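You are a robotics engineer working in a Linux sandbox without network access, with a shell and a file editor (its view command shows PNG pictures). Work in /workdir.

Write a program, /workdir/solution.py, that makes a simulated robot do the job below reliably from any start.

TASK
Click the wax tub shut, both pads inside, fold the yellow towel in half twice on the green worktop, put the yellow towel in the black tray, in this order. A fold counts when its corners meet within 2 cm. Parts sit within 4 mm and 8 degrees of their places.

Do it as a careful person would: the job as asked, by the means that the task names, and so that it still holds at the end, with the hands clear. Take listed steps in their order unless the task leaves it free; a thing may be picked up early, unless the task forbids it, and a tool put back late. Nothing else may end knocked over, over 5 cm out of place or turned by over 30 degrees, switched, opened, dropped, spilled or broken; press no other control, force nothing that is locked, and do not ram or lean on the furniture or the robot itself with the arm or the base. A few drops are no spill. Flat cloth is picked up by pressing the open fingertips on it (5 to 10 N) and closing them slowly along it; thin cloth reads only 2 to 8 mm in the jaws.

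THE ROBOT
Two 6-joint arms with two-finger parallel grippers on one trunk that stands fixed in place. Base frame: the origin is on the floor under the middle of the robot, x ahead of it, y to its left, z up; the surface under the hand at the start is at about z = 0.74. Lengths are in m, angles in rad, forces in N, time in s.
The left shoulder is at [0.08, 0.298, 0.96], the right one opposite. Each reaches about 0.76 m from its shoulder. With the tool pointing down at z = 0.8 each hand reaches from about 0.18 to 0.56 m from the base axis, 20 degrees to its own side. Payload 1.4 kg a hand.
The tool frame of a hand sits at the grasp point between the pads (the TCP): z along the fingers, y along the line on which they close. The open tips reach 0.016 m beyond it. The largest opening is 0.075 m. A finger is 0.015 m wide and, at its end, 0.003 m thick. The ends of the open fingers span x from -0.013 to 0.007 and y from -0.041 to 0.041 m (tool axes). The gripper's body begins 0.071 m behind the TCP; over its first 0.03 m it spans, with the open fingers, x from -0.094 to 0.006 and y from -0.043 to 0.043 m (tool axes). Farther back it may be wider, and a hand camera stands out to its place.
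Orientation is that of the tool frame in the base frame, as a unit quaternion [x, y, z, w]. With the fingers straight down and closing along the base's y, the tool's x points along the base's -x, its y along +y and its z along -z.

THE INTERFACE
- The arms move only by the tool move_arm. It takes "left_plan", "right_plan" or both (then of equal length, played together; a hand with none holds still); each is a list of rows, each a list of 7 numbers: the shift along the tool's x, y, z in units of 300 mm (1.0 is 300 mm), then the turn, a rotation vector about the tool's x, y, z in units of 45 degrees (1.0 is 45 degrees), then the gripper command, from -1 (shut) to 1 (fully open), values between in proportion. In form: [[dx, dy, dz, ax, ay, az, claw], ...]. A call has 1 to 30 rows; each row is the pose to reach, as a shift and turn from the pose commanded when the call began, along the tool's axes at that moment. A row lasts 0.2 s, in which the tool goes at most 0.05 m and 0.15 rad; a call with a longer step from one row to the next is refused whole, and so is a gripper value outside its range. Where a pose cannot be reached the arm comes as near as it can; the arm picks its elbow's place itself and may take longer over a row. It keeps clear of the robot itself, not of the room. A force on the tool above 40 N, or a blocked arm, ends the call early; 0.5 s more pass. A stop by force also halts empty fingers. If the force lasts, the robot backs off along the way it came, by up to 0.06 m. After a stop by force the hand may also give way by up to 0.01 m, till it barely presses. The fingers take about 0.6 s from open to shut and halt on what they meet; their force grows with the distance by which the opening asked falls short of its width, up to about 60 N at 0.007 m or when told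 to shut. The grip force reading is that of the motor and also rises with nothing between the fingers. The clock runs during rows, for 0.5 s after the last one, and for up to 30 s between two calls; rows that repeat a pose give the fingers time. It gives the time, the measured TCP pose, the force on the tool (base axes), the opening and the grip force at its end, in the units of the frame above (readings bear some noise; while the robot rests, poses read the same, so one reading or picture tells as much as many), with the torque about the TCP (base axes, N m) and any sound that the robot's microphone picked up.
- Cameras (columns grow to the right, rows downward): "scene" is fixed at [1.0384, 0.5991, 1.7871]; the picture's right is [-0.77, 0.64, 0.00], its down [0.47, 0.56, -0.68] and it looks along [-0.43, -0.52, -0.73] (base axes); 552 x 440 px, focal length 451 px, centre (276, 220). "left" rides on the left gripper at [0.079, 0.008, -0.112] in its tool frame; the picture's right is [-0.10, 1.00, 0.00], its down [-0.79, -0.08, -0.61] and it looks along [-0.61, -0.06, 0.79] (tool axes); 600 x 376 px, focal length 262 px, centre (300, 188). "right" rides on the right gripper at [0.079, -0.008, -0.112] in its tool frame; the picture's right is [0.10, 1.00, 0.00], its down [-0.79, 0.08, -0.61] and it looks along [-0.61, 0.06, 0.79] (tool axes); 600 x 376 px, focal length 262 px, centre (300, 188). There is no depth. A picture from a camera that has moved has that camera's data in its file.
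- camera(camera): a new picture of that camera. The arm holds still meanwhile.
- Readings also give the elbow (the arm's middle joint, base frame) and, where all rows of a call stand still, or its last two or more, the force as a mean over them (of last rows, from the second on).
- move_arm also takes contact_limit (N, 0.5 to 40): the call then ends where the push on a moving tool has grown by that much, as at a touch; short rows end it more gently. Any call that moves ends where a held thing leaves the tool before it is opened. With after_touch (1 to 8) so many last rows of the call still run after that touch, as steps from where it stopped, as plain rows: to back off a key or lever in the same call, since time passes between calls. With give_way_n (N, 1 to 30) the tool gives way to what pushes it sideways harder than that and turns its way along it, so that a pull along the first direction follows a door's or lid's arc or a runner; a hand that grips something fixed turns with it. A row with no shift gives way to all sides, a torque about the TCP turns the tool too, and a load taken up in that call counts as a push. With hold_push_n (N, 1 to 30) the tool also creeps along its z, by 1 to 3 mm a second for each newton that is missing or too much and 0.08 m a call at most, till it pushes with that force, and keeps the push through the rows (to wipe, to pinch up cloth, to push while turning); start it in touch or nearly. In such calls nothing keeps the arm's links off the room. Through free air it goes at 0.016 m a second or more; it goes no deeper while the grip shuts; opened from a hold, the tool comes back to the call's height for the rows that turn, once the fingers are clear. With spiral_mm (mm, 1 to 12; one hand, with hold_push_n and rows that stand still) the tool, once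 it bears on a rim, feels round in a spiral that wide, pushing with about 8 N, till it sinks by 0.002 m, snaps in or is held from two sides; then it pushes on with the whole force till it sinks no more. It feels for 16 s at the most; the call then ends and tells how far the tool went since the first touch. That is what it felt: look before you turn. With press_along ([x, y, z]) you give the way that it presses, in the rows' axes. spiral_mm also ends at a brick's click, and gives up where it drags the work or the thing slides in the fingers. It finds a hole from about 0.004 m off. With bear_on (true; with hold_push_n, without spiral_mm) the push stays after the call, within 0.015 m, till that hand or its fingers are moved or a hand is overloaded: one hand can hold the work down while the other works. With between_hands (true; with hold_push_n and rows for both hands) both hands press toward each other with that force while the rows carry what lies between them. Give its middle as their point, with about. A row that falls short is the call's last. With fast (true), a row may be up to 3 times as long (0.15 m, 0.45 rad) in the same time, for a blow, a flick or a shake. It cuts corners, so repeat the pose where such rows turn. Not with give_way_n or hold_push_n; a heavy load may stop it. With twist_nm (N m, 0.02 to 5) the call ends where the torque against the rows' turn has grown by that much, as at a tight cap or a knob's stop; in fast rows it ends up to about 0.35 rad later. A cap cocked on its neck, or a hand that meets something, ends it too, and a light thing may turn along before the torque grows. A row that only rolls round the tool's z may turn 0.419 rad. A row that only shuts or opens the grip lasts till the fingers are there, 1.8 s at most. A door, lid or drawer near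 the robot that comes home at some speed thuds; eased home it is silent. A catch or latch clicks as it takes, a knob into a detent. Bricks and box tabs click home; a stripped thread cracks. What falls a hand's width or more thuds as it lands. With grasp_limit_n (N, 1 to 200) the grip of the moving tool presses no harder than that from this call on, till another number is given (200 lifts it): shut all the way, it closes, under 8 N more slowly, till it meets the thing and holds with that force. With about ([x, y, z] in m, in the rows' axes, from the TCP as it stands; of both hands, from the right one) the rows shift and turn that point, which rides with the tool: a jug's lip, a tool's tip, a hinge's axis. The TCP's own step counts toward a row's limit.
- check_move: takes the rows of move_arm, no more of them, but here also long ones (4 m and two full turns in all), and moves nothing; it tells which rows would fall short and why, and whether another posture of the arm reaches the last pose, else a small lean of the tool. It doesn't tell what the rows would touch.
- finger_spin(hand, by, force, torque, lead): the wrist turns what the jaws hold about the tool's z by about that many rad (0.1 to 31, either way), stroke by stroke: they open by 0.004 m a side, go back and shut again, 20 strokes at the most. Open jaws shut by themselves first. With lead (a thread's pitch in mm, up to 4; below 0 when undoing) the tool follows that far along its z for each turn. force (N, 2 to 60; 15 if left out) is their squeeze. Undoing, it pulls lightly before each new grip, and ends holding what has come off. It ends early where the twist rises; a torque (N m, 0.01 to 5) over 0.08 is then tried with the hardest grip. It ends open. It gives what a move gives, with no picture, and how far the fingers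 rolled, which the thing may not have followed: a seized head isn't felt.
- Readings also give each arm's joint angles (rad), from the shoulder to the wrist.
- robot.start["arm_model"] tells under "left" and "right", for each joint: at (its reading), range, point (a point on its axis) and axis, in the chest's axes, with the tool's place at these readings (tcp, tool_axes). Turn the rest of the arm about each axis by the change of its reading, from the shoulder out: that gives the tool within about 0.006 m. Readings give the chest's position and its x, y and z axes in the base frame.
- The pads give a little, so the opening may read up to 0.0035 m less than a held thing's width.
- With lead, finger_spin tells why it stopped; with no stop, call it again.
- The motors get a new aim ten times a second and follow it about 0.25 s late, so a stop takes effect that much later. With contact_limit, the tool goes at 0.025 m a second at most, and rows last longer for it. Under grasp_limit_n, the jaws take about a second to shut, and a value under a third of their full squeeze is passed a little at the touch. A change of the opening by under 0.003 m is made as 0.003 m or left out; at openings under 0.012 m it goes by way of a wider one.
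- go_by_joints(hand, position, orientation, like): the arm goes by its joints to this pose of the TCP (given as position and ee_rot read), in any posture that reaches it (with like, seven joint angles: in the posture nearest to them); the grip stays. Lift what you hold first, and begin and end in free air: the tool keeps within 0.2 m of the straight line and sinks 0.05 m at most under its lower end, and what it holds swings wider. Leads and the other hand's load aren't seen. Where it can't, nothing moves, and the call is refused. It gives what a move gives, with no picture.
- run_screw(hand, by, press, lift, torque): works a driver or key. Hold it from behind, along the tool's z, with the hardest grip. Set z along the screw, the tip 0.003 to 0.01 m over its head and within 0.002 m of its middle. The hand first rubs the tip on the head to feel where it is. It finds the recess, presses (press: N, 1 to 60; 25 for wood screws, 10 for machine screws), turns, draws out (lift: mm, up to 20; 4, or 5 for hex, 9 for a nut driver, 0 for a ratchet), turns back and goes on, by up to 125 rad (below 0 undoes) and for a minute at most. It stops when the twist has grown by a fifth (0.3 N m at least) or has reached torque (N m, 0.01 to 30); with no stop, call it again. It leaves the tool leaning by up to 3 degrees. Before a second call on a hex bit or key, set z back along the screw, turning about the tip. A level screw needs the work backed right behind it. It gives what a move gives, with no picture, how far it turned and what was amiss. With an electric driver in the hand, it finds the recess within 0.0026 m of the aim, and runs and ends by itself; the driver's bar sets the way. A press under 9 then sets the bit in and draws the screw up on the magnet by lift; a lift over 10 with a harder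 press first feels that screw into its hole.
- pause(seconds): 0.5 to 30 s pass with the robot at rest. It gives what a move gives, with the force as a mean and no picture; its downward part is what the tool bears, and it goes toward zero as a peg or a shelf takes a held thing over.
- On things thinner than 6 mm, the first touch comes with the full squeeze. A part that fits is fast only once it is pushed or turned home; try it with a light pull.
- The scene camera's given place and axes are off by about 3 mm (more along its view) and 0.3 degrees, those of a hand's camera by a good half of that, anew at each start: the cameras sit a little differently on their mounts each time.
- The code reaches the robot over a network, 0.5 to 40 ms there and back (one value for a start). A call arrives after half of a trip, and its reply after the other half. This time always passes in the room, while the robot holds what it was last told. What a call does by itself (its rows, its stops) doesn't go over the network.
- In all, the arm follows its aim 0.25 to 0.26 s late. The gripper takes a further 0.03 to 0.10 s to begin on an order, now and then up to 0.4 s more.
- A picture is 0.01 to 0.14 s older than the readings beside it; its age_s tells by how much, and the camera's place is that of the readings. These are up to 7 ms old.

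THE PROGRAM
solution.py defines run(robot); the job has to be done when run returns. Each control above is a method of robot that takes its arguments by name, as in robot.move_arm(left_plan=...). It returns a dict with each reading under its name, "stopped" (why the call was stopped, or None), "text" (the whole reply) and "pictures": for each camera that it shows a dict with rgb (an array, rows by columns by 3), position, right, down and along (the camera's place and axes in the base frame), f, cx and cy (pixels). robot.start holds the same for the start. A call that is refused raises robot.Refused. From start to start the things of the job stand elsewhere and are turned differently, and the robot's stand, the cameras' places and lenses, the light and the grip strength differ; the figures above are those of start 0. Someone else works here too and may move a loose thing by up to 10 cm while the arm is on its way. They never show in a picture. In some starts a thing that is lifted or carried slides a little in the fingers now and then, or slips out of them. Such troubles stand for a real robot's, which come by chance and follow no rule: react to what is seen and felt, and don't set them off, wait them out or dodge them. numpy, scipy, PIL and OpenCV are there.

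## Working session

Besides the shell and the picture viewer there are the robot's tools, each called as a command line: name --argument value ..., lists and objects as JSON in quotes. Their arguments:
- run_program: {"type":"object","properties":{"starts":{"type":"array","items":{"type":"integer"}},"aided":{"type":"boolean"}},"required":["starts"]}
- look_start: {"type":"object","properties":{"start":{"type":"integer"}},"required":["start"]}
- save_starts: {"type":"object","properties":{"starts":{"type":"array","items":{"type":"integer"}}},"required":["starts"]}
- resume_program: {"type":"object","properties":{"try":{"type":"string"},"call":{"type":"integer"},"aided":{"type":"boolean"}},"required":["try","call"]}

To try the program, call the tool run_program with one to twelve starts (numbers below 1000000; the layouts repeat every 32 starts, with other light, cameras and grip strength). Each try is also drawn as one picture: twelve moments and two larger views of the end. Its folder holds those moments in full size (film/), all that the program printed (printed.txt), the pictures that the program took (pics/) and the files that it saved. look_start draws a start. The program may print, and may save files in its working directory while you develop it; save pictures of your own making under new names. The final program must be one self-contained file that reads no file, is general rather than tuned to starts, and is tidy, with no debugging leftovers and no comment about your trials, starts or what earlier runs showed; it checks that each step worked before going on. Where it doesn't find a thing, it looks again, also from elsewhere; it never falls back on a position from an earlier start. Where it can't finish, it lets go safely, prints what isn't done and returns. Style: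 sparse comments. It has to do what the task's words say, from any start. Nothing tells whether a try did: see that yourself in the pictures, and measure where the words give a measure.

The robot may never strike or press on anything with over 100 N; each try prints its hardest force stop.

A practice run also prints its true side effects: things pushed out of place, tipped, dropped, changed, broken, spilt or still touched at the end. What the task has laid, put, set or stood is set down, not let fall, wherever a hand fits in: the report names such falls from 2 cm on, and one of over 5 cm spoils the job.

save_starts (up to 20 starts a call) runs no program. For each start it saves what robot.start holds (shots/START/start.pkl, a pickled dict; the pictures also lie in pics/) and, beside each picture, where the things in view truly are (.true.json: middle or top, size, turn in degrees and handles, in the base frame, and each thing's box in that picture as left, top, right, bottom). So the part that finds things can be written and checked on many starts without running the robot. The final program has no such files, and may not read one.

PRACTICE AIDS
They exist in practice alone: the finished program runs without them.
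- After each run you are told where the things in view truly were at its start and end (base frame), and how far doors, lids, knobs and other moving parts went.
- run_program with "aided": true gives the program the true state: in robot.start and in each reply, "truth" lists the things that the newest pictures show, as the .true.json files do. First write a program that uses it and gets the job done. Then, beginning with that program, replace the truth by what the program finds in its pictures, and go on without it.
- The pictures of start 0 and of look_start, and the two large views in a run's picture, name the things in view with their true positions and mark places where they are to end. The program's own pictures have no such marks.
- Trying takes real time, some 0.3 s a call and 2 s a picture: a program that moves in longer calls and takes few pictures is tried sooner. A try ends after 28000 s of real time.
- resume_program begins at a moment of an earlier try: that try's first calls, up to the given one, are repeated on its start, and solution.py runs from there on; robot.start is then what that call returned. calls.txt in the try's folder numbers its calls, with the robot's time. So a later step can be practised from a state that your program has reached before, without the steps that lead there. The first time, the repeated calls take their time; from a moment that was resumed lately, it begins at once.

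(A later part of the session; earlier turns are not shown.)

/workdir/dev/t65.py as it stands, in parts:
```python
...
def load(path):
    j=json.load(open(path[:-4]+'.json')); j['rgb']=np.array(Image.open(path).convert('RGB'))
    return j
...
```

```bash
cd /workdir && cat src/d_towel.py
```

```text
class Hold:
    """A hand's hold on an edge of the cloth; inward leads from that edge across the cloth."""

    def __init__(self, arm, edge, inward, yaw, bite, tilt=0.0):
        self.arm, self.edge, self.inward, self.yaw = arm, edge, inward, yaw
        self.opening, self.tilt, self.pitch = bite + 0.006, tilt, 0.0
        self.grip, self.target, self.radius, self.flat = None, None, None, 0.0

    def facing(self, tilt):
        return rot(np.cross(way(self.yaw), UP) * self.pitch) @ facing(self.yaw, tilt, heading(self.inward))

    def pose(self, p):
        toward = heading(self.inward) if self.inward[0] > 0.7 else self.arm.bearing(p)
        return p, self.arm.leaning(p, self.facing(self.tilt), toward)

    def suit(self, places):
        """Leans the hand forward, for the whole of the hold, till it gets to these places at their tilts."""
        for self.pitch in np.radians(np.arange(0, 25, 4)):
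            if all(self.arm.bend(p, self.facing(tilt)) > 0.8 for p, tilt in places):
                break

    def over(self, height):
        """The pose with the outer fingertip so high above the worktop, just outside the edge."""
        jaws = self.inward * np.cos(self.tilt) + UP * np.sin(self.tilt)
        return self.pose(at(self.edge - self.inward * 0.006, TABLE + height) + jaws * self.opening / 2)

    def arc(self, half, degrees):
        """A pose on the arc round the place where the fold is to lie; midway it is flatter, so the cloth stays slack."""
        angle = np.radians(degrees)
        hinge = at(self.target - self.inward * half, TABLE)
        radius = self.radius * (1 - self.flat * max(np.sin(2 * angle) - 0.3, 0) / 0.7)
        return self.pose(hinge + radius * (self.inward * np.cos(angle) + UP * np.sin(angle)))


class Towel:
    """Both hands fold the near edge onto the far one; the right folds the strip and draws it into the tray."""

    def __init__(self, rig, tub):
        self.rig, self.tub = rig, tub
        self.size = None
        self.holds = []
        self.tries = 0

    def find(self, layers):
        """The towel's corners, if it lies flat in so many layers."""
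        def corners_in(view):
            corners = towel_corners(view, TABLE + 0.004 * layers)
            if corners is None:
                return None
            sides = np.linalg.norm(corners - np.roll(corners, -1, 0), axis=1)
            size = sides[1:].mean() if layers == 1 else self.size
            expected = size / np.array([1 + (layers > 2), 1 + (layers > 1)] * 2)
            debug('find', mm(corners[:, :2]).tolist(), mm(sides - expected))
            tw(self.rig)
            if size > 0.2 and np.all(np.abs(sides - expected - 0.004 * layers) < 0.032 + 0.002 * layers):
                self.size = size
                return corners

        return self.rig.seek(corners_in, "towel, flat and square,")

    def approach(self, holds, locate):
        """Comes down over the edges; locate(hold, view, slack) tells where a hand's edge really is."""
        rig, slack = self.rig, min(0.03 + 0.01 * self.tries, 0.07)
        for height in (0.08, 0.045, 0.045, 0.045):
            rig.move({h.arm: [h.over(height)] for h in holds}, opening=holds[0].opening)
            shifts = []
            for hold in holds:
                edge = locate(hold, rig.look(hold.arm), slack)
                debug('approach', hold.arm.name, mm(hold.edge), edge is not None and mm(edge))
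                if edge is None or norm(edge[:2] - hold.edge[:2]) > slack:
                    raise Again("the towel isn't where it was seen")
                shifts.append(norm(edge[:2] - hold.edge[:2]))
                hold.edge = edge
            if height < 0.05 and max(shifts) < 0.009:
                return
        raise Again("the towel's edge can't be made out")

    def gather(self, holds, opening):
        """Works the jaws slowly over to an opening while the fingertips press on the cloth."""
        rig, arms = self.rig, [hold.arm for hold in holds]
        for _ in range(4):
            rig.play({arm: [(rig.bearing_on(arm, -7 * UP), arm.opening)] * 2 for arm in arms})
            show(rig, 'pressed', arms)
            # The jaws take no step under 3 mm without opening first.
            steps = int(np.clip(min(abs(opening - arm.opening) for arm in arms) / 0.0033, 1, 16 if holds[0].tilt else 8))
            plans = {}
            for hold, arm in zip(holds, arms):
                # A tilted hand has to sink as it shuts, to keep its outer finger down.
                change = opening - arm.opening
                rise = np.linalg.pinv(arm.fk(arm.q)[2]) @ np.r_[UP * np.sin(hold.tilt) * change / 2, 0, 0, 0]
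                plans[arm] = [(arm.sent + rise * t, arm.opening + change * t) for t in np.arange(1, steps + 1) / steps]
            if not rig.play(plans, grasp_limit_n=200) or any(abs(opening - arm.width) < 0.012 for arm in arms):
                break
            for arm in arms:
                arm.opening = arm.width

    def pinch(self, holds, layers):
        """Sets one finger on the cloth and the other on the worktop beside it, presses, shuts them slowly and lifts."""
        rig, arms, height = self.rig, [hold.arm for hold in holds], 0.016 + 0.004 * layers
        rig.move({h.arm: [h.over(height)] for h in holds}, step=0.012)
        rig.settle({h.arm: h.over(height)[0] for h in holds}, across=0.0015, height=0.005)
        rig.move({h.arm: [h.over(-0.002)] for h in holds}, step=0.005)
        if any(arm.p[2] > TABLE + 0.025 for arm in arms):
            raise Again("a finger has landed on something")
        self.holds = holds
        for hold in holds:
            hold.grip = hold.arm.p
        self.gather(holds, 0.0)
        rig.grip(arms, 0.0, rows=1)
        show(rig, 'shut', arms)
        # Jaws that a stop has halted squeeze again only on a changed order.
        halted = [arm for arm in arms if arm.squeeze < 15]
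        if halted:
            rig.play({arm: [(arm.motor, opening) for opening in (0.004, 0.0, 0.0)] for arm in halted})
            show(rig, 'resqueezed', arms)
        widths = LEAST_WIDTHS[layers]
        if any(arm.width < widths[min(self.tries, len(widths)) - 1] for arm in arms):
            # Opened the way they were shut, the fingers put the layers back as they lay.
            for arm in arms:
                arm.opening = max(arm.width, 0.012)
            self.gather(holds, holds[0].opening)
            self.holds = []
            rig.move({h.arm: [h.pose(at(h.arm.p, TABLE + 0.1))] for h in holds})
            shots(rig, 'UNDONE', arms, False)
            raise Again("the jaws hold too few layers")
        self.carry({arm: [(at(arm.p, TABLE + 0.04), arm.R)] for arm in arms}, step=0.012)
        shots(rig, 'lift', arms, False)
        if any(arm.width < widths[-1] for arm in arms):
            raise Again("a layer has slipped")

    def carry(self, paths, step=0.02, hold=1):
        """Moves with the cloth in hand."""
        for _ in range(3):
            stop = self.rig.move(paths, step=step, hold=hold)
            if any(arm.width < 0.0012 for arm in paths):
                raise Again("the towel has slipped")
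            if not stop:
                return
            paths = {arm: path[-1:] for arm, path in paths.items()}
        raise Again("the hand is held up")

    def let_go(self):
        """Lowers what the hands hold, opens them and lifts them clear."""
        rig, holds, self.holds = self.rig, self.holds, []
        if holds:
            rig.move({h.arm: [h.pose(at(h.arm.p, TABLE + 0.02))] for h in holds}, step=0.012, contact_limit=12)
            rig.grip([h.arm for h in holds], holds[0].opening, rows=2)
            rig.move({h.arm: [h.pose(at(h.arm.p, TABLE + 0.1))] for h in holds})

    def corner(self, arm, guess, normals):
        """A corner that lies on the worktop and its edges' normals, as the scene camera or else the hand sees them."""
        for camera in (None, arm):
            found = find_corner(self.rig.look(camera).towel_border(guess[2]), guess, normals, 0.12, 0.05)
            debug('corner', 'hand' if camera else 'scene', arm.name, found and mm(found[0]))
            if found:
                return found
        raise Again("a far corner can't be seen")

    def far_edge(self, hold, layers, view, half=0.07):
        return rounded_edge(view, hold.target + way(hold.yaw) * 0.04, hold.inward, 0.0025 * layers, half, 0.02)

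    def overhang(self, hold, layers):
        """How far the held edge would lie beyond the opposite one, reckoned from where the fold is; None if that is hidden."""
        probe = hold.target + way(hold.yaw) * 0.04 - hold.inward * self.size / 2
        for camera in (hold.arm, None):
            view, half = self.rig.look(camera), 0.07 if camera or layers > 1 else 0.15
            far = self.far_edge(hold, layers, view, half)
            fold = rounded_edge(view, probe, -hold.inward, 0.01 * layers - 0.003, half, 0.04)
            if far is not None and fold is not None:
                debug('overhang', hold.arm.name, [round(1000 * (self.size - 2 * (far - fold) @ hold.inward)), 'h' if camera else 's'], 'radius', mm(hold.radius))
                return self.size - 2 * (far - fold) @ hold.inward
        return None

    def lay(self, holds, layers, aim):
        """Lays the held edge on the opposite one, and lays it anew while its overhang is clearly off the aim."""
        half, angles = self.size / 2, (42, 22, 7 + 2 * layers)
        self.carry({h.arm: [h.arc(half, angle) for angle in (90, 65, 42)] for h in holds})
        for hold in holds:
            far = self.far_edge(hold, layers, self.rig.look(hold.arm))
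            debug('refine', hold.arm.name, layers, far is not None and mm((far - hold.target) @ hold.inward))
            tw(self.rig, 'refine')
            if far is not None:
                hold.target = hold.target + hold.inward * 0.7 * ((far - hold.target) @ hold.inward)
        for tries_left in range(2, -1, -1):
            self.carry({h.arm: [h.arc(half, angle) for angle in angles] for h in holds})
            debug('miss', [mm(h.arm.p - h.arc(half, angles[-1])[0]).tolist() for h in holds])
            self.rig.settle({h.arm: h.arc(half, angles[-1])[0] for h in holds}, height=0.006, tries=3)
            debug('left', [mm(h.arm.p - h.arc(half, angles[-1])[0]).tolist() for h in holds])
            overs = [self.overhang(hold, layers) for hold in holds]
            show(self.rig, 'laid', [h.arm for h in holds])
            tw(self.rig, 'laid')
            misses = [0 if over is None or abs(over - aim) < 0.012 else over - aim for over in overs]
            if not tries_left or not any(misses):
                return
            # A fold rolls on when it is pulled, but goes back only when it is lifted.
            back = (25, 45, 75, 100, 65) if max(misses) > 0 else (25,)
            self.carry({h.arm: [h.arc(half, angle) for angle in back] for h in holds}, step=0.025, hold=0)
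            for hold, miss in zip(holds, misses):
                hold.radius -= np.clip(0.6 * miss, -0.015, 0.015)

    def first_fold(self):
        rig, inset = self.rig, 0.015
        tray = rig.seek(find_tray, "tray")
        corners = self.find(1)
        scene, half = rig.look(), self.size / 2
        ahead, left = towel_axes(corners)
        holds = [Hold(arm, corner - left * arm.side * inset, ahead, heading(-left * arm.side), 0.03)
                 for arm, corner in zip(rig.arms, corners)]

        def near_corner(hold, view, slack):
            side = left * hold.arm.side
            found = find_corner(view.towel_border(), hold.edge + side * inset, [-ahead, side], 0.1, slack)
            return found and found[0] - side * inset

        self.approach(holds, near_corner)
        self.pinch(holds, 1)
        # The far edge is drawn within reach, as far as leaves the fold on the worktop and room beside tray and tub.
        far = max(0.49, worktop_edge(scene) + 0.028 + half * (1 + abs(left[0])))
        middle, apart = (holds[0].edge + holds[1].edge) / 2, (holds[0].grip - holds[1].grip) @ left + 0.004
        miss = ((holds[0].grip + holds[1].grip) / 2 - middle) @ left
        middle = middle + ahead * (max(far - 0.25, 0.228 + half * abs(left[0])) - middle[0])
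        shifts = [max(0.052 - beside(tray, middle + ahead * 0.17 - left * half), 0.0)]
        tubs = find_round(scene, "lid", TABLE + LID_SEAT) or self.tub.known("tub")
        shifts += [(foot - middle) @ left - half - 0.05 for foot in tubs]
        debug('shifts', mm(shifts))
        middle = middle + left * np.clip(min(shifts), -0.02, 0.04)
        self.carry({h.arm: [h.pose(at(middle + left * h.arm.side * apart / 2, TABLE + 0.17))] for h in holds})
        for hold, flat in zip(holds, (0.12, 0.14)):
            hold.target, hold.radius, hold.flat = at(hold.arm.p + ahead * 0.25, CLOTH), 0.149, flat
        self.carry({h.arm: [h.arc(half, 90)] for h in holds})
        ends = [self.corner(h.arm, h.target + left * h.arm.side * inset, [ahead, left * h.arm.side])[0] for h in holds]
        tw(rig, 'far')
        left = unit(ends[0] - ends[1])
        # The top layer's right corner is to fall a little short: inside the second fold it gains on the outer one.
        middle = (ends[0] + ends[1]) / 2 + left * (0.004 + miss)
        for hold in holds:
            hold.target = middle + left * hold.arm.side * apart / 2
            hold.inward, hold.yaw = np.cross(left, UP), heading(-left * hold.arm.side)
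        self.lay(holds, 1, 0.0)
        self.holds = []
        rig.grip(rig.arms, 0.035, rows=2)
        # The open fingers comb the rolled-up edge flat.
        rig.move({h.arm: [h.pose(at(h.arm.p + h.inward * 0.045, TABLE + 0.027))] for h in holds}, step=0.012)
        rig.move({h.arm: [h.pose(at(h.arm.p - h.inward * 0.04, TABLE + 0.1))] for h in holds})
        shots(rig, 'FOLD1', None, False)

    def take_side(self, hold, back, layers, tray):
        """Takes hold of the right edge, so far back from its far corner."""
        rig, left, ahead = self.rig, hold.inward, way(hold.yaw)
        room = beside(tray, hold.edge)
        debug('room', mm(room))
        if room < 0.028:
            # Pressed beyond its middle, the towel is drawn along without rucking up.
            p, R = hold.pose(at(hold.edge + left * self.size * 1.2 / layers, TABLE + 0.0025 * layers))
            rig.slide(hold.arm, p, R, left * (0.062 - room), 0.05)
            raise Again("the towel lies too close to the tray")

        def locate(hold, view, slack):
            top = TABLE + 0.0055 * layers
            rim = edge_line(view.towel_border(top), at(hold.edge + ahead * back + left * 0.08, top), ahead)
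            edge = edge_line(view.towel_border(TABLE + 0.003 * layers), hold.edge, -left, 0.05, slack)
            return edge and edge[0] + ahead * ((rim[0] - edge[0]) @ ahead - back if rim else 0)

        self.approach([hold], locate)
        self.pinch([hold], layers)

    def second_fold(self):
        rig, arm, half = self.rig, self.rig.right, self.size / 2
        tray, back = rig.seek(find_tray, "tray"), half / 2 - 0.007
        corners = self.find(2)
        ahead, left = towel_axes(corners)
        hold = Hold(arm, corners[2] - ahead * back, left, heading(ahead), 0.042, 0.14)
        crease = rounded_edge(rig.look(), corners[1] + left * 0.05, -ahead, 0.007, 0.045, 0.025)
        # The left edge is drawn within reach, as far as leaves the fold clear of the tray.
        target = corners[3] - ahead * back - left * 0.02
        while norm((target - arm.base)[:2]) > 0.42 and beside(tray, target) > half + 0.075:
            target = target - left * 0.005
        top, lean = at(target - left * 0.255, TABLE + 0.16), -0.2
        hold.suit([(hold.edge, hold.tilt), (top, 0), (top + left * 0.09, 0), (target - left * 0.04 + UP * 0.02, lean)])
        debug('pitch', np.degrees(hold.pitch))
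        self.take_side(hold, back, 2, tray)
        if crease is not None:
            # The two layers' edges needn't be flush; the crease tells where they end on average.
            back += np.clip(half - (hold.grip - crease) @ ahead - back, -0.012, 0.012) / 2
        debug('back', mm(back))
        hold.tilt, hold.target, hold.radius, hold.flat = 0.0, target, 0.1485, 0.1
        rise = at(max(hold.edge, top, key=lambda p: p @ left), TABLE + 0.12)
        self.carry({arm: [hold.pose(rise), hold.pose(top), hold.arc(half, 100)]})
        corner, normals = self.corner(arm, at(target + ahead * back, TABLE + 0.008), [left, ahead])
        tw(rig, 'far')
        left = unit(left + normals[0])
        ahead = np.cross(left, UP)
        far = rounded_edge(rig.look(), corner - left * 0.05, ahead, 0.003, 0.045, 0.025)
        back += 0.004 if far is None else (corner - far) @ ahead
        debug('back', mm(back))
        hold.target, hold.inward, hold.yaw, hold.tilt = corner - ahead * back, left, heading(ahead), lean
        self.lay([hold], 2, 0.014)
        debug('lean', np.degrees(np.arcsin(arm.R[:, 2] @ hold.inward)))
        self.holds = []
        rig.grip([arm], 0.055, rows=2)
        rig.move({arm: [hold.pose(arm.p + left * 0.01 + UP * 0.03), hold.pose(at(arm.p - left * 0.02, TABLE + 0.12))]}, step=0.015)
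        shots(rig, 'FOLD2', [arm], True)

    def stow(self):
        """Takes the stack by its fold; the free edges trail over the tray's rim, so that none of them turns under."""
        rig, arm = self.rig, self.rig.right
        tray = rig.seek(find_tray, "tray")
        corners = self.find(4)
        ahead, left = towel_axes(corners)
        nearer, bite, tilt = STACK_GRIPS[(self.tries - 1) % len(STACK_GRIPS)]
        debug('PROBE', nearer, bite, tilt)
        hold = Hold(arm, (corners[1] + corners[2]) / 2 - ahead * nearer, left, heading(ahead), bite, tilt)

        def way_in(middle, turn):
            return [middle - way(turn) * 0.022 + way(turn + np.pi / 2) * across + UP * height for across, height in
                    ((0.125, 0.074), (0.05, 0.074), (-0.005, 0.07), (-0.028, 0.058), (-0.042, 0.035))]

        hold.suit([(p, hold.tilt) for p in [hold.edge] + way_in(*tray)])
        self.take_side(hold, self.size / 4 + nearer, 4, tray)
        self.carry({arm: [hold.pose(at(hold.edge + left * 0.01, TABLE + 0.062))]}, step=0.012)
        for part in (slice(0, 3), slice(3, 5)):
            tray = follow_tray(rig.look(), tray)
            hold.yaw, hold.inward = tray[1], way(tray[1] + np.pi / 2)
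            self.carry({arm: [hold.pose(p) for p in way_in(*tray)[part]]}, step=0.015)
            shots(rig, 'mid' if part.start else 'over', [arm], False)
        for _ in range(2):
            view = rig.look()
            tray = follow_tray(view, tray)
            trailing = towel_extent(view, tray)[1, 1]
            debug('trailing', mm(trailing))
            if not 0.112 < trailing < 0.2 or beside(tray, arm.p) < 0.05 - TRAY:
                break
            self.carry({arm: [hold.pose(arm.p - hold.inward * min(trailing - 0.1, 0.03))]}, step=0.012)
        self.holds = []
        rig.grip([arm], 0.04, rows=4)
        rig.move({arm: [hold.pose(at(arm.p, TABLE + 0.14))]}, step=0.015)
        shots(rig, 'STOWED', [arm], True)

    def tuck_in(self):
        """Checks that the towel lies inside the tray; if it lies against a wall, it is slid toward the middle."""
        rig, arm = self.rig, self.rig.right
        for tries_left in range(2, -1, -1):
            middle, turn = tray = rig.seek(find_tray, "tray")
            extent = towel_extent(rig.look(), tray)
            debug('stowed', mm(extent).tolist())
            tw(rig, 'TUCK')
            off = extent.mean(0)
            if np.abs(extent).max() < TRAY / 2 - 0.007 and (norm(off) < 0.025 or not tries_left):
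                return
            if not tries_left or not 0.005 < np.abs(off).max() < 0.075:
                raise Trouble("the towel doesn't lie inside the tray")
            shift = np.clip(-off, -0.045, 0.045) @ [way(turn), way(turn + np.pi / 2)]
            p = at(middle, TABLE + 0.018)
            rig.slide(arm, p, arm.leaning(p + shift, facing(turn), arm.bearing(p)), shift, 0.05)

    def do(self, step):
        why = ""
        for self.tries in range(1, 9):
            try:
                return step()
            except Again as again:
                why = str(again)
                debug('AGAIN', again)
                self.let_go()
        raise Trouble(why)
```

```bash
cd /workdir && cat src/a_core.py src/e_survey.py src/g_final.py
```

```text
"""Put two wax pads in their tub, click its lid shut, fold the towel twice and lay it in the tray."""
from contextlib import suppress
from itertools import islice, product

import cv2
import numpy as np
from scipy.optimize import least_squares
from scipy.spatial.transform import Rotation

TABLE = 0.74
CLOTH = TABLE + 0.004
UP = np.array([0.0, 0.0, 1.0])
OPEN = 0.075
TIP = np.array([0.002, 0.0, 0.016])
JOINTS = [0, 1, 3, 4, 5, 6]
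# Per joint: the lag that friction causes, the play in the gears (rad) and the stiffness (N m / rad).
LAG = np.array([0.006, 0.022, 0.015, 0.011, 0.007, 0.009])
PLAY = np.array([0.0033, 0.0017, 0.0004, 0.0008, 0.0016, 0.0019])
STIFF = np.array([80.0, 80.0, 80.0, 40.0, 10.0, 10.0])
CARRY = TABLE + 0.105
RIM, LID_SEAT = 0.064, 0.052
TRAY, TRAY_RIM = 0.26, 0.04
GRIP_HEIGHT = {"pad": 0.007, "lid": 0.0045}
SQUEEZE = {"pad": 25, "lid": 45, "tub": 20}
# By layers of cloth: what the jaws have to read at the first grip, the second and so on.
LEAST_WIDTHS = {1: (0.0018, 0.0018, 0.0014), 2: (0.005, 0.005, 0.004), 4: (0.0114, 0.0112, 0.011, 0.0104, 0.0096, 0.0077)}
# Grips on the folded towel: how far before the middle of its fold, how much is taken in, and the hand's tilt.
STACK_GRIPS = [(0.028, 0.068, 0.22), (0.028, 0.068, 0.26), (0.016, 0.068, 0.22), (0.04, 0.064, 0.24)]
# Round things as cylinders: radius, bottom, top.
SHAPES = {
    "pad": [(0.0225, 0.001, 0.016)],
    "lid": [(0.030, 0.0, 0.015)],
    "tub": [(0.027, 0.0, 0.064), (0.029, 0.049, 0.051)],
    "mouth": [(0.0247, RIM, RIM)],
}
KINDS = ("pad", "lid", "tub")


class Trouble(Exception):
    """The job can't be finished."""


    """A step failed and is worth another try."""


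def rot(v):
    return Rotation.from_rotvec(v).as_matrix()


def rotvec(R):
    return Rotation.from_matrix(R).as_rotvec()


def norm(v):
    return float(np.linalg.norm(v))


def unit(v):
    return np.asarray(v, float) / max(norm(v), 1e-9)


def at(p, z):
    return np.array([p[0], p[1], z], float)


def heading(v):
    return float(np.arctan2(v[1], v[0]))


def way(angle):
    return np.array([np.cos(angle), np.sin(angle), 0.0])


def facing(yaw, tilt=0.0, toward=None):
    """Fingers down, the camera looking along yaw; the fingers lean by tilt toward a heading."""
    lean = np.cross(way(yaw if toward is None else toward), UP)
    return rot(lean * tilt) @ rot(UP * yaw) @ np.diag([-1.0, 1.0, -1.0])


class Arm:
    """Kinematics of one arm; offsets and shift take the motors' readings to the hand's true pose."""

    def __init__(self, name, start):
        model = start["arm_model"][name]
        chest = np.array(start["chest position"])
        self.name = name
        self.side = 1 if name == "left" else -1
        self.zero = np.array(model["at"])[JOINTS]
        self.low, self.high = np.array(model["range"])[JOINTS].T
        self.low[2] = 0.38
        self.points = np.array(model["point"])[JOINTS] + chest
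        self.axes = np.array([unit(model["axis"][j]) for j in JOINTS])
        self.tcp = np.array(model["tcp"]) + chest
        self.frame = Rotation.from_matrix(np.array(model["tool_axes"]).T).as_matrix()
        self.base = at(self.points[0], 0)
        self.offsets, self.shift = np.zeros(6), np.zeros(3)
        self.opening = OPEN
        self.q = self.zero
        self.update(start)
        self.sent, self.adrift = self.motor, False

    def update(self, reply):
        q = np.array(reply[self.name + "_joint angles"])[JOINTS]
        p, _, J = self.chain(q)
        self.motor = q + np.linalg.pinv(J[:3]) @ (reply[self.name + "_position"] - p)
        self.q = np.clip(self.q, self.motor - PLAY, self.motor + PLAY)
        self.width, self.squeeze = reply[self.name + "_grip_width"], reply[self.name + "_grip_force"]
        self.force = np.array(reply.get(self.name + "_mean force", reply[self.name + "_contact_force"]))

    @property
    def p(self):
        return self.fk(self.q)[0]

    @property
    def R(self):
        return self.fk(self.q)[1]

    def chain(self, q):
        """The TCP's pose as the robot reckons it, and its Jacobian."""
        R, t = np.eye(3), np.zeros(3)
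        points, axes = np.zeros((6, 3)), np.zeros((6, 3))
        for i, turn in enumerate(rot(self.axes * (q - self.zero)[:, None])):
            points[i], axes[i] = R @ self.points[i] + t, R @ self.axes[i]
            t = t + R @ (self.points[i] - turn @ self.points[i])
            R = R @ turn
        p = R @ self.tcp + t
        return p, R @ self.frame, np.vstack([np.cross(axes, p - points).T, axes.T])

    def fk(self, q):
        """The true pose of the point between the fingertips, and its Jacobian."""
        p, R, J = self.chain(q + self.offsets)
        J[:3] += np.cross(J[3:].T, R @ TIP).T
        return p + R @ TIP + self.shift, R, J

    def ik(self, p, R, q):
        weight = np.array([1, 1, 1, 0.3, 0.3, 0.3])
        for _ in range(40):
            now_p, now_R, J = self.fk(q)
            error = np.r_[p - now_p, rotvec(R @ now_R.T)] * weight
            if norm(error) < 2e-5:
                break
            J = J * weight[:, None]
            step = J.T @ np.linalg.solve(J @ J.T + 2e-5 * np.eye(6), error)
            stuck = np.where(step > 0, q >= self.high, q <= self.low)
            if stuck.any():
                step = np.linalg.lstsq(J * ~stuck, error, rcond=1e-3)[0]
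            q = np.clip(q + step * min(1, 0.3 / max(np.abs(step).max(), 1e-9)), self.low, self.high)
        return q, norm(error)

    def bend(self, p, R, margin=0.08):
        """The elbow's angle at a pose; 0 if the pose is out of reach."""
        q, error = self.ik(p, R, np.array([-self.bearing(p), 0.7, 1.4, 0.8, 1.57, 0.0]))
        return q[2] * (error < 3e-4 and np.all(q > self.low + margin) and np.all(q < self.high - margin))

    def leaning(self, p, R, toward):
        """Leans an orientation toward a heading till the arm gets to p without stretching."""
        for tilt in np.radians(np.arange(0, 37, 4)):
            leant = rot(np.cross(way(toward), UP) * tilt) @ R
            if self.bend(p, leant) > 0.8:
                break
        return leant

    def lag(self, q):
        """How far each joint trails its command; the shoulder's friction grows with its load."""
        lag = LAG + PLAY
        lag[1] += 0.045 * (norm(self.chain(q)[0][:2] - self.base[:2]) - 0.4)
        return lag

    def bearing(self, p):
        return heading(np.asarray(p)[:2] - self.base[:2])


class Rig:
    """Moves the soft arms; commands lead each joint by its friction lag."""

    def __init__(self, robot):
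        self.robot = robot
        self.left, self.right = Arm("left", robot.start), Arm("right", robot.start)
        self.arms = (self.left, self.right)
        self.scene_fix = np.zeros(6)
        self.reply = robot.start
        self.snapped, self.rested = False, True

    def take(self, reply):
        self.reply, self.rested = reply, False
        self.snapped |= "snap" in str(reply.get("heard"))
        for arm in self.arms:
            arm.update(reply)

    def play(self, plans, **options):
        """plans: for each arm, rows of (joint angles, opening). Returns why it stopped early, if it did."""
        rows = {arm: [(arm.sent, arm.opening)] for arm in plans}
        for i in range(len(next(iter(plans.values())))):
            now = {arm: np.clip(plan[i][0], arm.low + 0.01, arm.high - 0.01) for arm, plan in plans.items()}
            ends = [(arm.chain(rows[arm][-1][0]), arm.chain(q)) for arm, q in now.items()]
            parts = 1 + int(max(max(norm(a[0] - b[0]) / 0.045, norm(rotvec(a[1].T @ b[1])) / 0.14) for a, b in ends))
            for arm, q in now.items():
                rows[arm] += [(part, plans[arm][i][1]) for part in np.linspace(rows[arm][-1][0], q, parts + 1)[1:]]
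        for first in range(1, len(next(iter(rows.values()))), 30):
            call = {}
            for arm in rows:
                p0, R0, _ = arm.chain(arm.sent)
                call[arm.name + "_plan"] = []
                for q, opening in rows[arm][first:first + 30]:
                    p, R, _ = arm.chain(q)
                    row = np.r_[R0.T @ (p - p0) / 0.3, rotvec(R0.T @ R) / (np.pi / 4), np.clip(2 * opening / OPEN - 1, -1, 1)]
                    call[arm.name + "_plan"].append(row.tolist())
            self.take(self.robot.move_arm(**call, **options))
            stop = self.reply["stopped"] or ("out of reach" if "out of reach" in self.reply["text"] else None)
            for arm in rows:
                arm.sent, arm.opening = rows[arm][first:first + 30][-1]
            if stop:
                for arm in rows:
                    arm.sent, arm.opening, arm.adrift = arm.motor, rows[arm][first][1], True
                return stop
        return None

    def anchor(self, arm):
        """Rows count from the last command, which is unknown once a call has ended early; this sets it anew."""
        p, R, _ = arm.chain(arm.sent)
        with suppress(self.robot.Refused):
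            self.take(self.robot.go_by_joints(hand=arm.name, position=p.tolist(), like=np.insert(arm.sent, 2, 0).tolist(),
                                              orientation=Rotation.from_matrix(R).as_quat().tolist()))
            arm.adrift = False
            debug('anchored', mm(arm.chain(arm.motor)[0] - p))

    def move(self, paths, step=0.03, hold=1, opening=None, **options):
        """paths: for each arm, the same number of (fingertip position, orientation) waypoints."""
        for arm in paths:
            if arm.adrift and arm.p[2] > TABLE + 0.085:
                self.anchor(arm)
        poses = {arm: [] for arm in paths}
        last = {arm: (arm.p, arm.R) for arm in paths}
        for i in range(len(next(iter(paths.values())))):
            turns = {arm: rotvec(last[arm][1].T @ paths[arm][i][1]) for arm in paths}
            parts = 1 + int(max(max(norm(paths[a][i][0] - last[a][0]) / step, norm(turns[a]) / min(0.13, 6 * step))
                                for a in paths))
            for arm in paths:
                p0, R0 = last[arm]
                for t in np.arange(1, parts + 1) / parts:
                    poses[arm].append((p0 + (paths[arm][i][0] - p0) * t, R0 @ rot(turns[arm] * t)))
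                last[arm] = paths[arm][i]
        plans = {}
        for arm in paths:
            q, reached, lead, plan = arm.q, arm.q, np.zeros(6), []
            for p, R in poses[arm]:
                q, error = arm.ik(p, R, q)
                if error > 0.02:
                    raise Again("a place is out of reach")
                moved = np.abs(q - reached) > 0.003
                lead = np.where(moved, np.sign(q - reached), lead)
                reached = np.where(moved, q, reached)
                plan.append((q + lead * arm.lag(q), arm.opening if opening is None else opening))
            plans[arm] = plan + plan[-1:] * hold
        return self.play(plans, **options)

    def creep(self, aims):
        """Eases the joints' commands over to these angles."""
        rows = 2 + int(max(np.max(np.abs(aim - arm.motor) - arm.lag(arm.q)) for arm, aim in aims.items()).clip(0) / 0.01)
        plans = {}
        for arm, aim in aims.items():
            taut = arm.motor + np.clip(aim - arm.motor, -0.7 * arm.lag(arm.q), 0.7 * arm.lag(arm.q))
            plans[arm] = [(q, arm.opening) for q in np.linspace(taut, aim, rows)]
        return self.play(plans)

    def settle(self, goals, across=0.001, height=0.002, tries=6):
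        """Creeps up on fingertip positions: the shoulder sets the height, the wrist the rest; the elbow is too jerky."""
        last = {arm: np.zeros(6) for arm in goals}
        for _ in range(tries):
            aims = {}
            for arm, goal in goals.items():
                p, _, J = arm.fk(arm.q)
                error, step = goal - p, np.zeros(6)
                if abs(error[2]) > height:
                    step[[1, 3, 4]] = np.linalg.lstsq(J[:3, [1, 3, 4]], error, rcond=0.02)[0]
                elif norm(error[:2]) > across:
                    step[3:5] = np.linalg.lstsq(J[:2, 3:5], error[:2], rcond=0.02)[0]
                step = np.clip(step, -0.08, 0.08) * (np.abs(step) > 0.002)
                if step.any():
                    fresh = arm.q + step + np.sign(step) * arm.lag(arm.q) * np.where(step * last[arm] < 0, 0.75, 0.9)
                    further = arm.sent + np.sign(step) * np.clip(np.abs(step), 0.0035, 0.012)
                    aims[arm] = np.where(step == 0, arm.motor, np.where(step * last[arm] > 0, further, fresh))
                last[arm] = step
            if not aims or self.creep(aims):
                break

    def allows(self, arm, poses):
        """Whether the arm gets to these poses, one after another, clear of the robot itself."""
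        if not all(arm.bend(p, R) for p, R in poses):
            return False
        if min((p - 0.13 * R[:, 2])[0] for p, R in poses) > 0.33:
            return True
        p0, R0, _ = arm.chain(arm.sent)
        q, rows = arm.q, []
        for p, R in poses:
            q = arm.ik(p - [0.01, 0, 0.012], R, q)[0]
            p, R, _ = arm.chain(q)
            rows.append(np.r_[R0.T @ (p - p0) / 0.3, rotvec(R0.T @ R) / (np.pi / 4), 1].tolist())
        return "fall short" not in self.robot.check_move(**{arm.name + "_plan": rows})["text"]

    def bearing_on(self, arm, force):
        """Joint commands that make the fingertips push with this force where they stand."""
        give = arm.fk(arm.q)[2][:3].T @ force / STIFF
        return arm.motor + give + np.clip(give, -LAG, LAG)

    def grip(self, arms, opening, rows=3, **options):
        return self.play({arm: [(arm.motor, w) for w in np.linspace(arm.opening, opening, rows + 1)[1:]] + [(arm.motor, opening)]
                          for arm in arms}, **options)

    def park(self, arms, opening=None):
        """Takes the hands up and aside, out of the scene camera's way."""
        paths = {}
        for arm in arms:
            above = at(arm.p, max(arm.p[2], TABLE + 0.12))
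            aside = np.array([0.29, arm.side * 0.38, 0.93])
            if norm(arm.p - aside) > 0.03:
                paths[arm] = [(above, arm.leaning(above, arm.R, arm.bearing(above))), (aside, facing(0))]
        if paths:
            self.move(paths, step=0.04, opening=opening)

    def slide(self, arm, p, R, shift, opening):
        """Presses the fingertips on a thing and slides it along the worktop."""
        self.move({arm: [(p + shift / 2 + UP * 0.07, R), (p + UP * 0.03, R)]}, opening=opening)
        self.move({arm: [(p - UP * 0.012, R), (p + shift - UP * 0.012, R)]}, step=0.006)
        show(self, 'slid', [arm])
        self.move({arm: [(arm.p + UP * 0.07, R)]})

    def look(self, arm=None):
        if arm and not self.rested:
            # A hand comes to rest later than its readings do.
            self.take(self.robot.pause(seconds=0.7))
            self.rested = True
        name = arm.name if arm else "scene"
        return View(self.robot.camera(camera=name)["pictures"][name], arm, self.scene_fix)

    def seek(self, finder, name):
        """What finder makes of the scene camera's view or, failing that, of the hands' views from above."""
        for arm, y in ((None, 0), (None, 0), (self.right, -0.35), (self.right, -0.1), (self.left, 0.1)):
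            self.park(self.arms)
            if arm:
                self.move({arm: [(np.array([0.28, y, 0.98]), facing(0))]}, step=0.04)
            found = finder(self.look(arm))
            if found is not None:
                return found
        raise Trouble(f"the {name} can't be found")


def survey(rig):
    """Views the worktop from several poses of each hand and calibrates the arms. Returns the views."""
    for _ in range(2):
        scene = rig.look()
        corners = towel_corners(scene)
        if corners is None:
            corners, scene = rig.seek(towel_corners, "towel"), rig.look()
        views = [scene] + [rig.look(arm) for arm in rig.arms]
        for ahead, aside, z, turn in ((0.02, 0.0, 0.97, 0.4), (0.1, 0.03, 0.9, 1.4), (0.0, 0.03, 0.87, -0.1)):
            goals = {}
            for arm, corner in zip(rig.arms, corners):
                p, R = at(corner + [ahead, arm.side * aside, 0], z), facing(-arm.side * turn)
                p[0] = max(p[0], 0.28)
                while not arm.bend(p, R) and p[0] > 0.28:
                    p = p + 0.02 * unit(at(arm.base - p, 0))
                goals[arm] = [(p, R)]
            rig.move(goals, step=0.04, opening=0.0)
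            views += [rig.look(arm) for arm in rig.arms]
        counts = calibrate(rig, views, corners)
        debug('calibrated', counts, [np.degrees(a.offsets).round(1) for a in rig.arms])
        if min(counts) >= 6:
            rig.park([rig.right])
            return views
        rig.park(rig.arms)
    raise Trouble("the cameras don't agree on where things lie")


def run(robot):
    rig = Rig(robot)
    tub = Tub(rig)
    towel = Towel(rig, tub)
    steps = [("shutting the tub on both pads", lambda: tub.close(survey(rig))),
             ("the first fold", lambda: towel.do(towel.first_fold)),
             ("the second fold", lambda: towel.do(towel.second_fold)),
             ("laying the towel in the tray", lambda: towel.do(towel.stow)),
             ("getting it wholly inside", lambda: towel.do(towel.tuck_in))]
    try:
        while steps:
            steps[0][1]()
            steps.pop(0)
    except (Trouble, Again, robot.Refused) as trouble:
        print(f"Not done: {', '.join(name for name, _ in steps)} ({trouble}).")
        for release in (tub.set_down if tub.carried else towel.let_go, lambda: rig.park(rig.arms, OPEN)):
            with suppress(Trouble, Again, robot.Refused):
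                release()
```

```bash
cd /workdir && ls runs/183_start1196/film; cat runs/183_start1196/calls.txt | sed -n '200,335p' | cut -c1-200
```

```text
00_0s.png
01_27s.png
02_51s.png
03_86s.png
04_125s.png
05_152s.png
06_188s.png
07_206s.png
08_254s.png
09_304s.png
10_310s.png
11_316s.png
200 188.4 s camera
201 190.8 s move_arm
202 192.0 s pause
203 192.0 s camera
204 192.0 s camera
205 194.1 s move_arm
206 195.0 s move_arm
207 196.1 s move_arm
208 197.3 s pause
209 197.3 s camera
210 197.3 s camera
211 198.5 s move_arm
212 200.1 s move_arm
213 201.7 s move_arm
214 205.4 s move_arm
215 205.4 s camera
216 205.5 s camera
217 205.6 s camera
218 208.8 s move_arm
219 210.0 s pause
220 210.0 s camera
221 211.1 s move_arm
222 212.3 s pause
223 212.3 s camera
224 213.5 s move_arm
225 214.6 s move_arm
226 216.3 s move_arm
227 217.2 s move_arm
228 220.6 s move_arm
229 221.7 s move_arm
230 223.2 s move_arm
231 226.3 s move_arm
232 226.3 s camera
233 226.4 s camera
234 228.9 s move_arm
235 230.1 s pause
236 230.1 s camera
237 232.1 s move_arm
238 233.0 s move_arm
239 234.3 s move_arm
240 235.4 s move_arm
241 236.7 s pause
242 236.7 s camera
243 240.0 s move_arm
244 242.4 s move_arm
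245 243.3 s move_arm
246 244.5 s move_arm
247 245.7 s move_arm
248 246.9 s pause
249 246.9 s camera
250 248.3 s move_arm
251 250.6 s move_arm
252 253.8 s move_arm
253 253.8 s camera
254 253.9 s camera
255 257.1 s move_arm
256 258.3 s pause
257 258.3 s camera
258 259.5 s move_arm
259 260.7 s pause
260 260.7 s camera
261 261.6 s move_arm
262 262.6 s move_arm
263 263.7 s move_arm
264 265.8 s move_arm
265 266.7 s move_arm
266 271.9 s move_arm
267 273.1 s move_arm
268 274.5 s move_arm
269 278.2 s move_arm
270 279.9 s move_arm
271 282.7 s move_arm
272 282.7 s camera
273 282.8 s camera
274 285.9 s move_arm
275 287.1 s pause
276 287.1 s camera
277 288.3 s move_arm
278 289.5 s pause
279 289.5 s camera
280 290.4 s move_arm
281 291.4 s move_arm
282 293.5 s move_arm
283 294.4 s move_arm
284 300.9 s move_arm
285 301.8 s move_arm
286 303.1 s move_arm
287 304.5 s move_arm
288 304.5 s camera
289 308.7 s move_arm
290 308.7 s camera
291 310.3 s move_arm
292 310.3 s camera
293 312.3 s move_arm
294 314.6 s move_arm
295 316.4 s move_arm
296 316.4 s camera
297 316.5 s camera
```

View /workdir/runs/183_start1196/film.png

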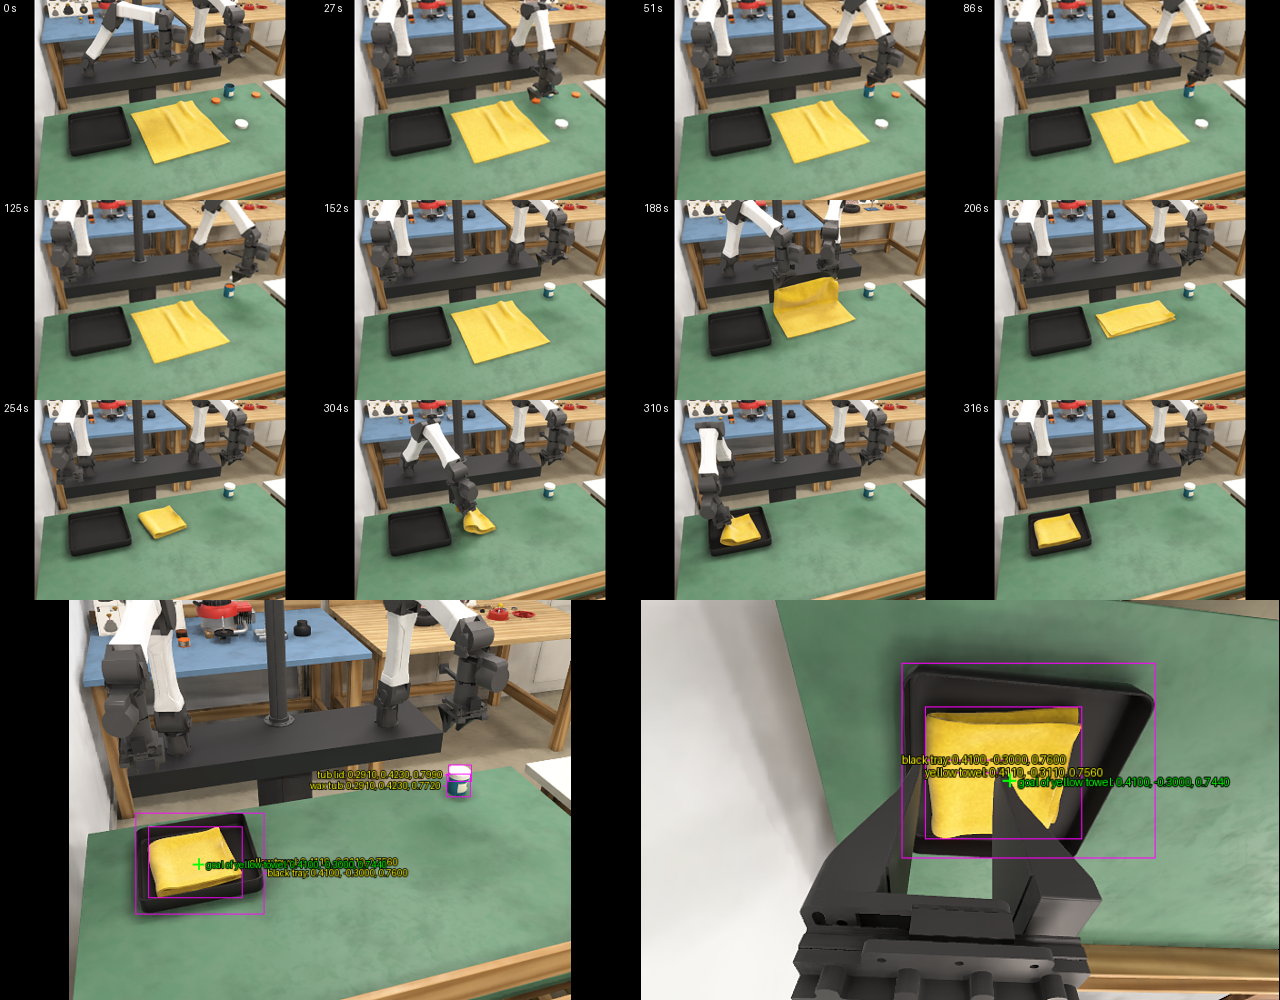

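```bash
cd /workdir && ls dev | head -100; sed -n 1,80p dev/t64.py; sed -n 1,60p dev/t60.py; grep -n "def tw" -A25 src/*.py | head -60
```

```text
a1.py
a2.py
a3.py
a4.py
a5.py
a6.py
a7.pkl
a7.py
a8.py
a9.py
a_core_v2.py
a_core_v3.py
a_core_v4.py
a_core_v5.py
al.py
b_vision_v4.py
b_vision_v5.py
base0.py
bias.py
c.sh
c0.py
c_tub_v2.py
c_tub_v3.py
c_tub_v4.py
c_tub_v5.py
cases.txt
comb.py
cr.py
cre.pkl
cre.py
cre2.py
cz.py
d2.py
d3.py
d_towel_before.py
d_towel_final_v1.py
d_towel_final_v2.py
d_towel_hooks.py
d_towel_v1.py
d_towel_v2.py
d_towel_v3.py
d_towel_v4.py
d_towel_v5.py
d_towel_v6.py
dbg.py
dv.py
e1.py
e2.py
e3.py
e4.py
e5.py
e6.py
e7.py
e8.py
e9.py
ed.py
ey.py
f1.py
f1s.py
f1t.py
f2.npy
f2.pkl
f2.py
f2s.py
f2t.py
f3.py
f4.py
f5.py
f6.py
f7.py
final.py
final_v1.py
final_v10.py
final_v11.py
final_v13.py
final_v14.py
final_v15.py
final_v16.py
final_v2.py
final_v3.py
final_v5.py
final_v7.py
final_v8.py
final_v9.py
fr.py
g.sh
g1.py
gw.py
h1.py
h2.py
h3.py
h4.py
hd.py
hp.py
kin.py
l2.py
lagstat.py
ld.py
lib.py
lidstat.py
import sys,glob,re,numpy as np
np.set_printoptions(precision=2,suppress=True,linewidth=250)
rows=[]
for d in sorted(sum([glob.glob('/workdir/runs/%s_*'%a) for a in sys.argv[1].split(',')],[])):
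    try: T=open(d+'/debug.txt').read()
    except: continue
    G=lambda tag,T=T:[np.array(eval(x),float) for x in re.findall(r'TOWEL %s (\[\[.*\]\])'%tag,T)]
    if not (G('FOLD1') and G('FOLD2') and G('STOWED')): continue
    F1,F2,S=G('FOLD1')[-1],G('FOLD2')[-1],G('STOWED')[-1]
    l=F1[3,:2]-F1[2,:2]; l/=np.linalg.norm(l); M=np.array([[l[1],-l[0],0],[*l,0],[0,0,1]])
    s=T[T.rindex('TOWEL FOLD1'):T.rindex('TOWEL FOLD2')]
    ov=re.findall(r"overhang right \[(-?\d+), '(.)'\] radius (\S+)",s)
    L=G('laid',s)[-1]
    b=(F2[:3]-F2[3])@M.T; la=(L[:3]-L[3])@M.T; e=S[:3]-S[3]
    print(d[14:],ov,'laid C',la[2],'F2 C',b[2],'B',b[1],'end C',e[2],'B',e[1])
    if ov: rows.append((float(ov[-1][0]),la[2,1],b[2,1],e[2,1],len(ov)))
R=np.array(rows); print(R.mean(0),R.std(0)); print(np.corrcoef(R.T))
import sys,glob,re,numpy as np
np.set_printoptions(precision=2,suppress=True,linewidth=250)
rows=[]
for d in sorted(sum([glob.glob('/workdir/runs/%s_*'%a) for a in sys.argv[1].split(',')],[])):
    try: T=open(d+'/debug.txt').read()
    except: continue
    G=lambda tag:[np.array(eval(x),float) for x in re.findall(r'TOWEL %s (\[\[.*\]\])'%tag,T)]
    if not (G('FOLD1') and G('FOLD2') and G('STOWED')): continue
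    F1,F2,S=G('FOLD1')[-1],G('FOLD2')[-1],G('STOWED')[-1]
    l=F1[3,:2]-F1[2,:2]; l/=np.linalg.norm(l); M=np.array([[l[1],-l[0],0],[*l,0],[0,0,1]])
    f1=np.r_[M@(F1[0]-F1[3]),M@(F1[1]-F1[2])]
    rows.append(np.r_[f1,((F2[:3]-F2[3])@M.T).ravel(),(S[:3]-S[3]).ravel()])
R=np.array(rows)
H='Ax1 Ay1 Az1 Bx1 By1 Bz1 Ax2 Ay2 Az2 Bx2 By2 Bz2 Cx2 Cy2 Cz2 Ax Ay Az Bx By Bz Cx Cy Cz'.split()
V=dict(zip(H,R.T)); V['gy2']=V['By2']-V['Cy2']; V['gy']=V['By']-V['Cy']; V['gx2']=V['Bx2']-V['Cx2']; V['gx']=V['Bx']-V['Cx']
print(len(R)); print(' '.join('%s %.1f(%.1f)'%(k,v.mean(),v.std()) for k,v in V.items()))
def reg(y,xs):
    X=np.c_[np.array([V[x] for x in xs]).T,np.ones(len(R))]; c=np.linalg.lstsq(X,V[y],rcond=None)[0]
    print(y,'=',' '.join('%+.2f %s'%(a,b) for a,b in zip(c,xs+[''])),' res %.1f'%(V[y]-X@c).std())
reg('gy2',['By1']); reg('gy2',['By1','Cy2']); reg('gy',['By1']); reg('gy',['gy2']); reg('gy',['By1','Cy']); reg('gx',['Bx1']); reg('gx',['gx2']); reg('Cx',['Cx2','Bx1']); reg('Bx',['Cx2','Bx1'])
reg('Cy',['Cy2']); reg('Cz',['Cy']); reg('Cz2',['Cy2']); reg('Ay',['Ay1']); reg('Ay',['Ay1','By']); reg('By1',['Ay1'])
```

```bash
cd /workdir && cat > /tmp/z.py <<'E'
import sys,glob,cv2,numpy as np,json
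def top(path,z=0.75,x=(0.2,0.62),y=(-0.45,0.25),s=1400):
    im=cv2.imread(path); j=json.load(open(path[:-4]+'.json'))
    pos=np.array(j['position']);r=np.array(j['right']);d=np.array(j['down']);a=np.array(j['along'])
    X,Y=np.meshgrid(np.arange(x[1],x[0],-1/s),np.arange(y[1],y[0],-1/s),indexing='ij')
    P=np.stack([X,Y,np.full_like(X,z)],-1)-pos
    u=j['cx']+j['f']*(P@r)/(P@a); v=j['cy']+j['f']*(P@d)/(P@a)
    return cv2.remap(im,u.astype('f'),v.astype('f'),cv2.INTER_CUBIC)
run=sys.argv[1]
names=sys.argv[2:]
ims=[]
for n in names:
    p=f'runs/{run}/pics/{n}.png'
    im=top(p,s=900); cv2.putText(im,n,(5,18),0,0.6,(255,255,255),2); ims.append(im)
while len(ims)%2: ims.append(np.zeros_like(ims[0]))
cv2.imwrite('/tmp/z.png',np.vstack([np.hstack(ims[i:i+2]) for i in range(0,len(ims),2)]))
E
cat runs/183_start1196/pics/244_scene.json | head -30; python3 /tmp/z.py 183_start1196 225_scene 244_scene 260_scene 284_scene 304_scene 329_scene
```

```text
{"position": [1.4179, -0.3124, 1.5555], "right": [0.2851, 0.9585, 0.0], "down": [0.5275, -0.1569, -0.8349], "along": [-0.8003, 0.238, -0.5504], "f": 604.4, "cx": 276.0, "cy": 220.0, "age_s": 0.065}
```

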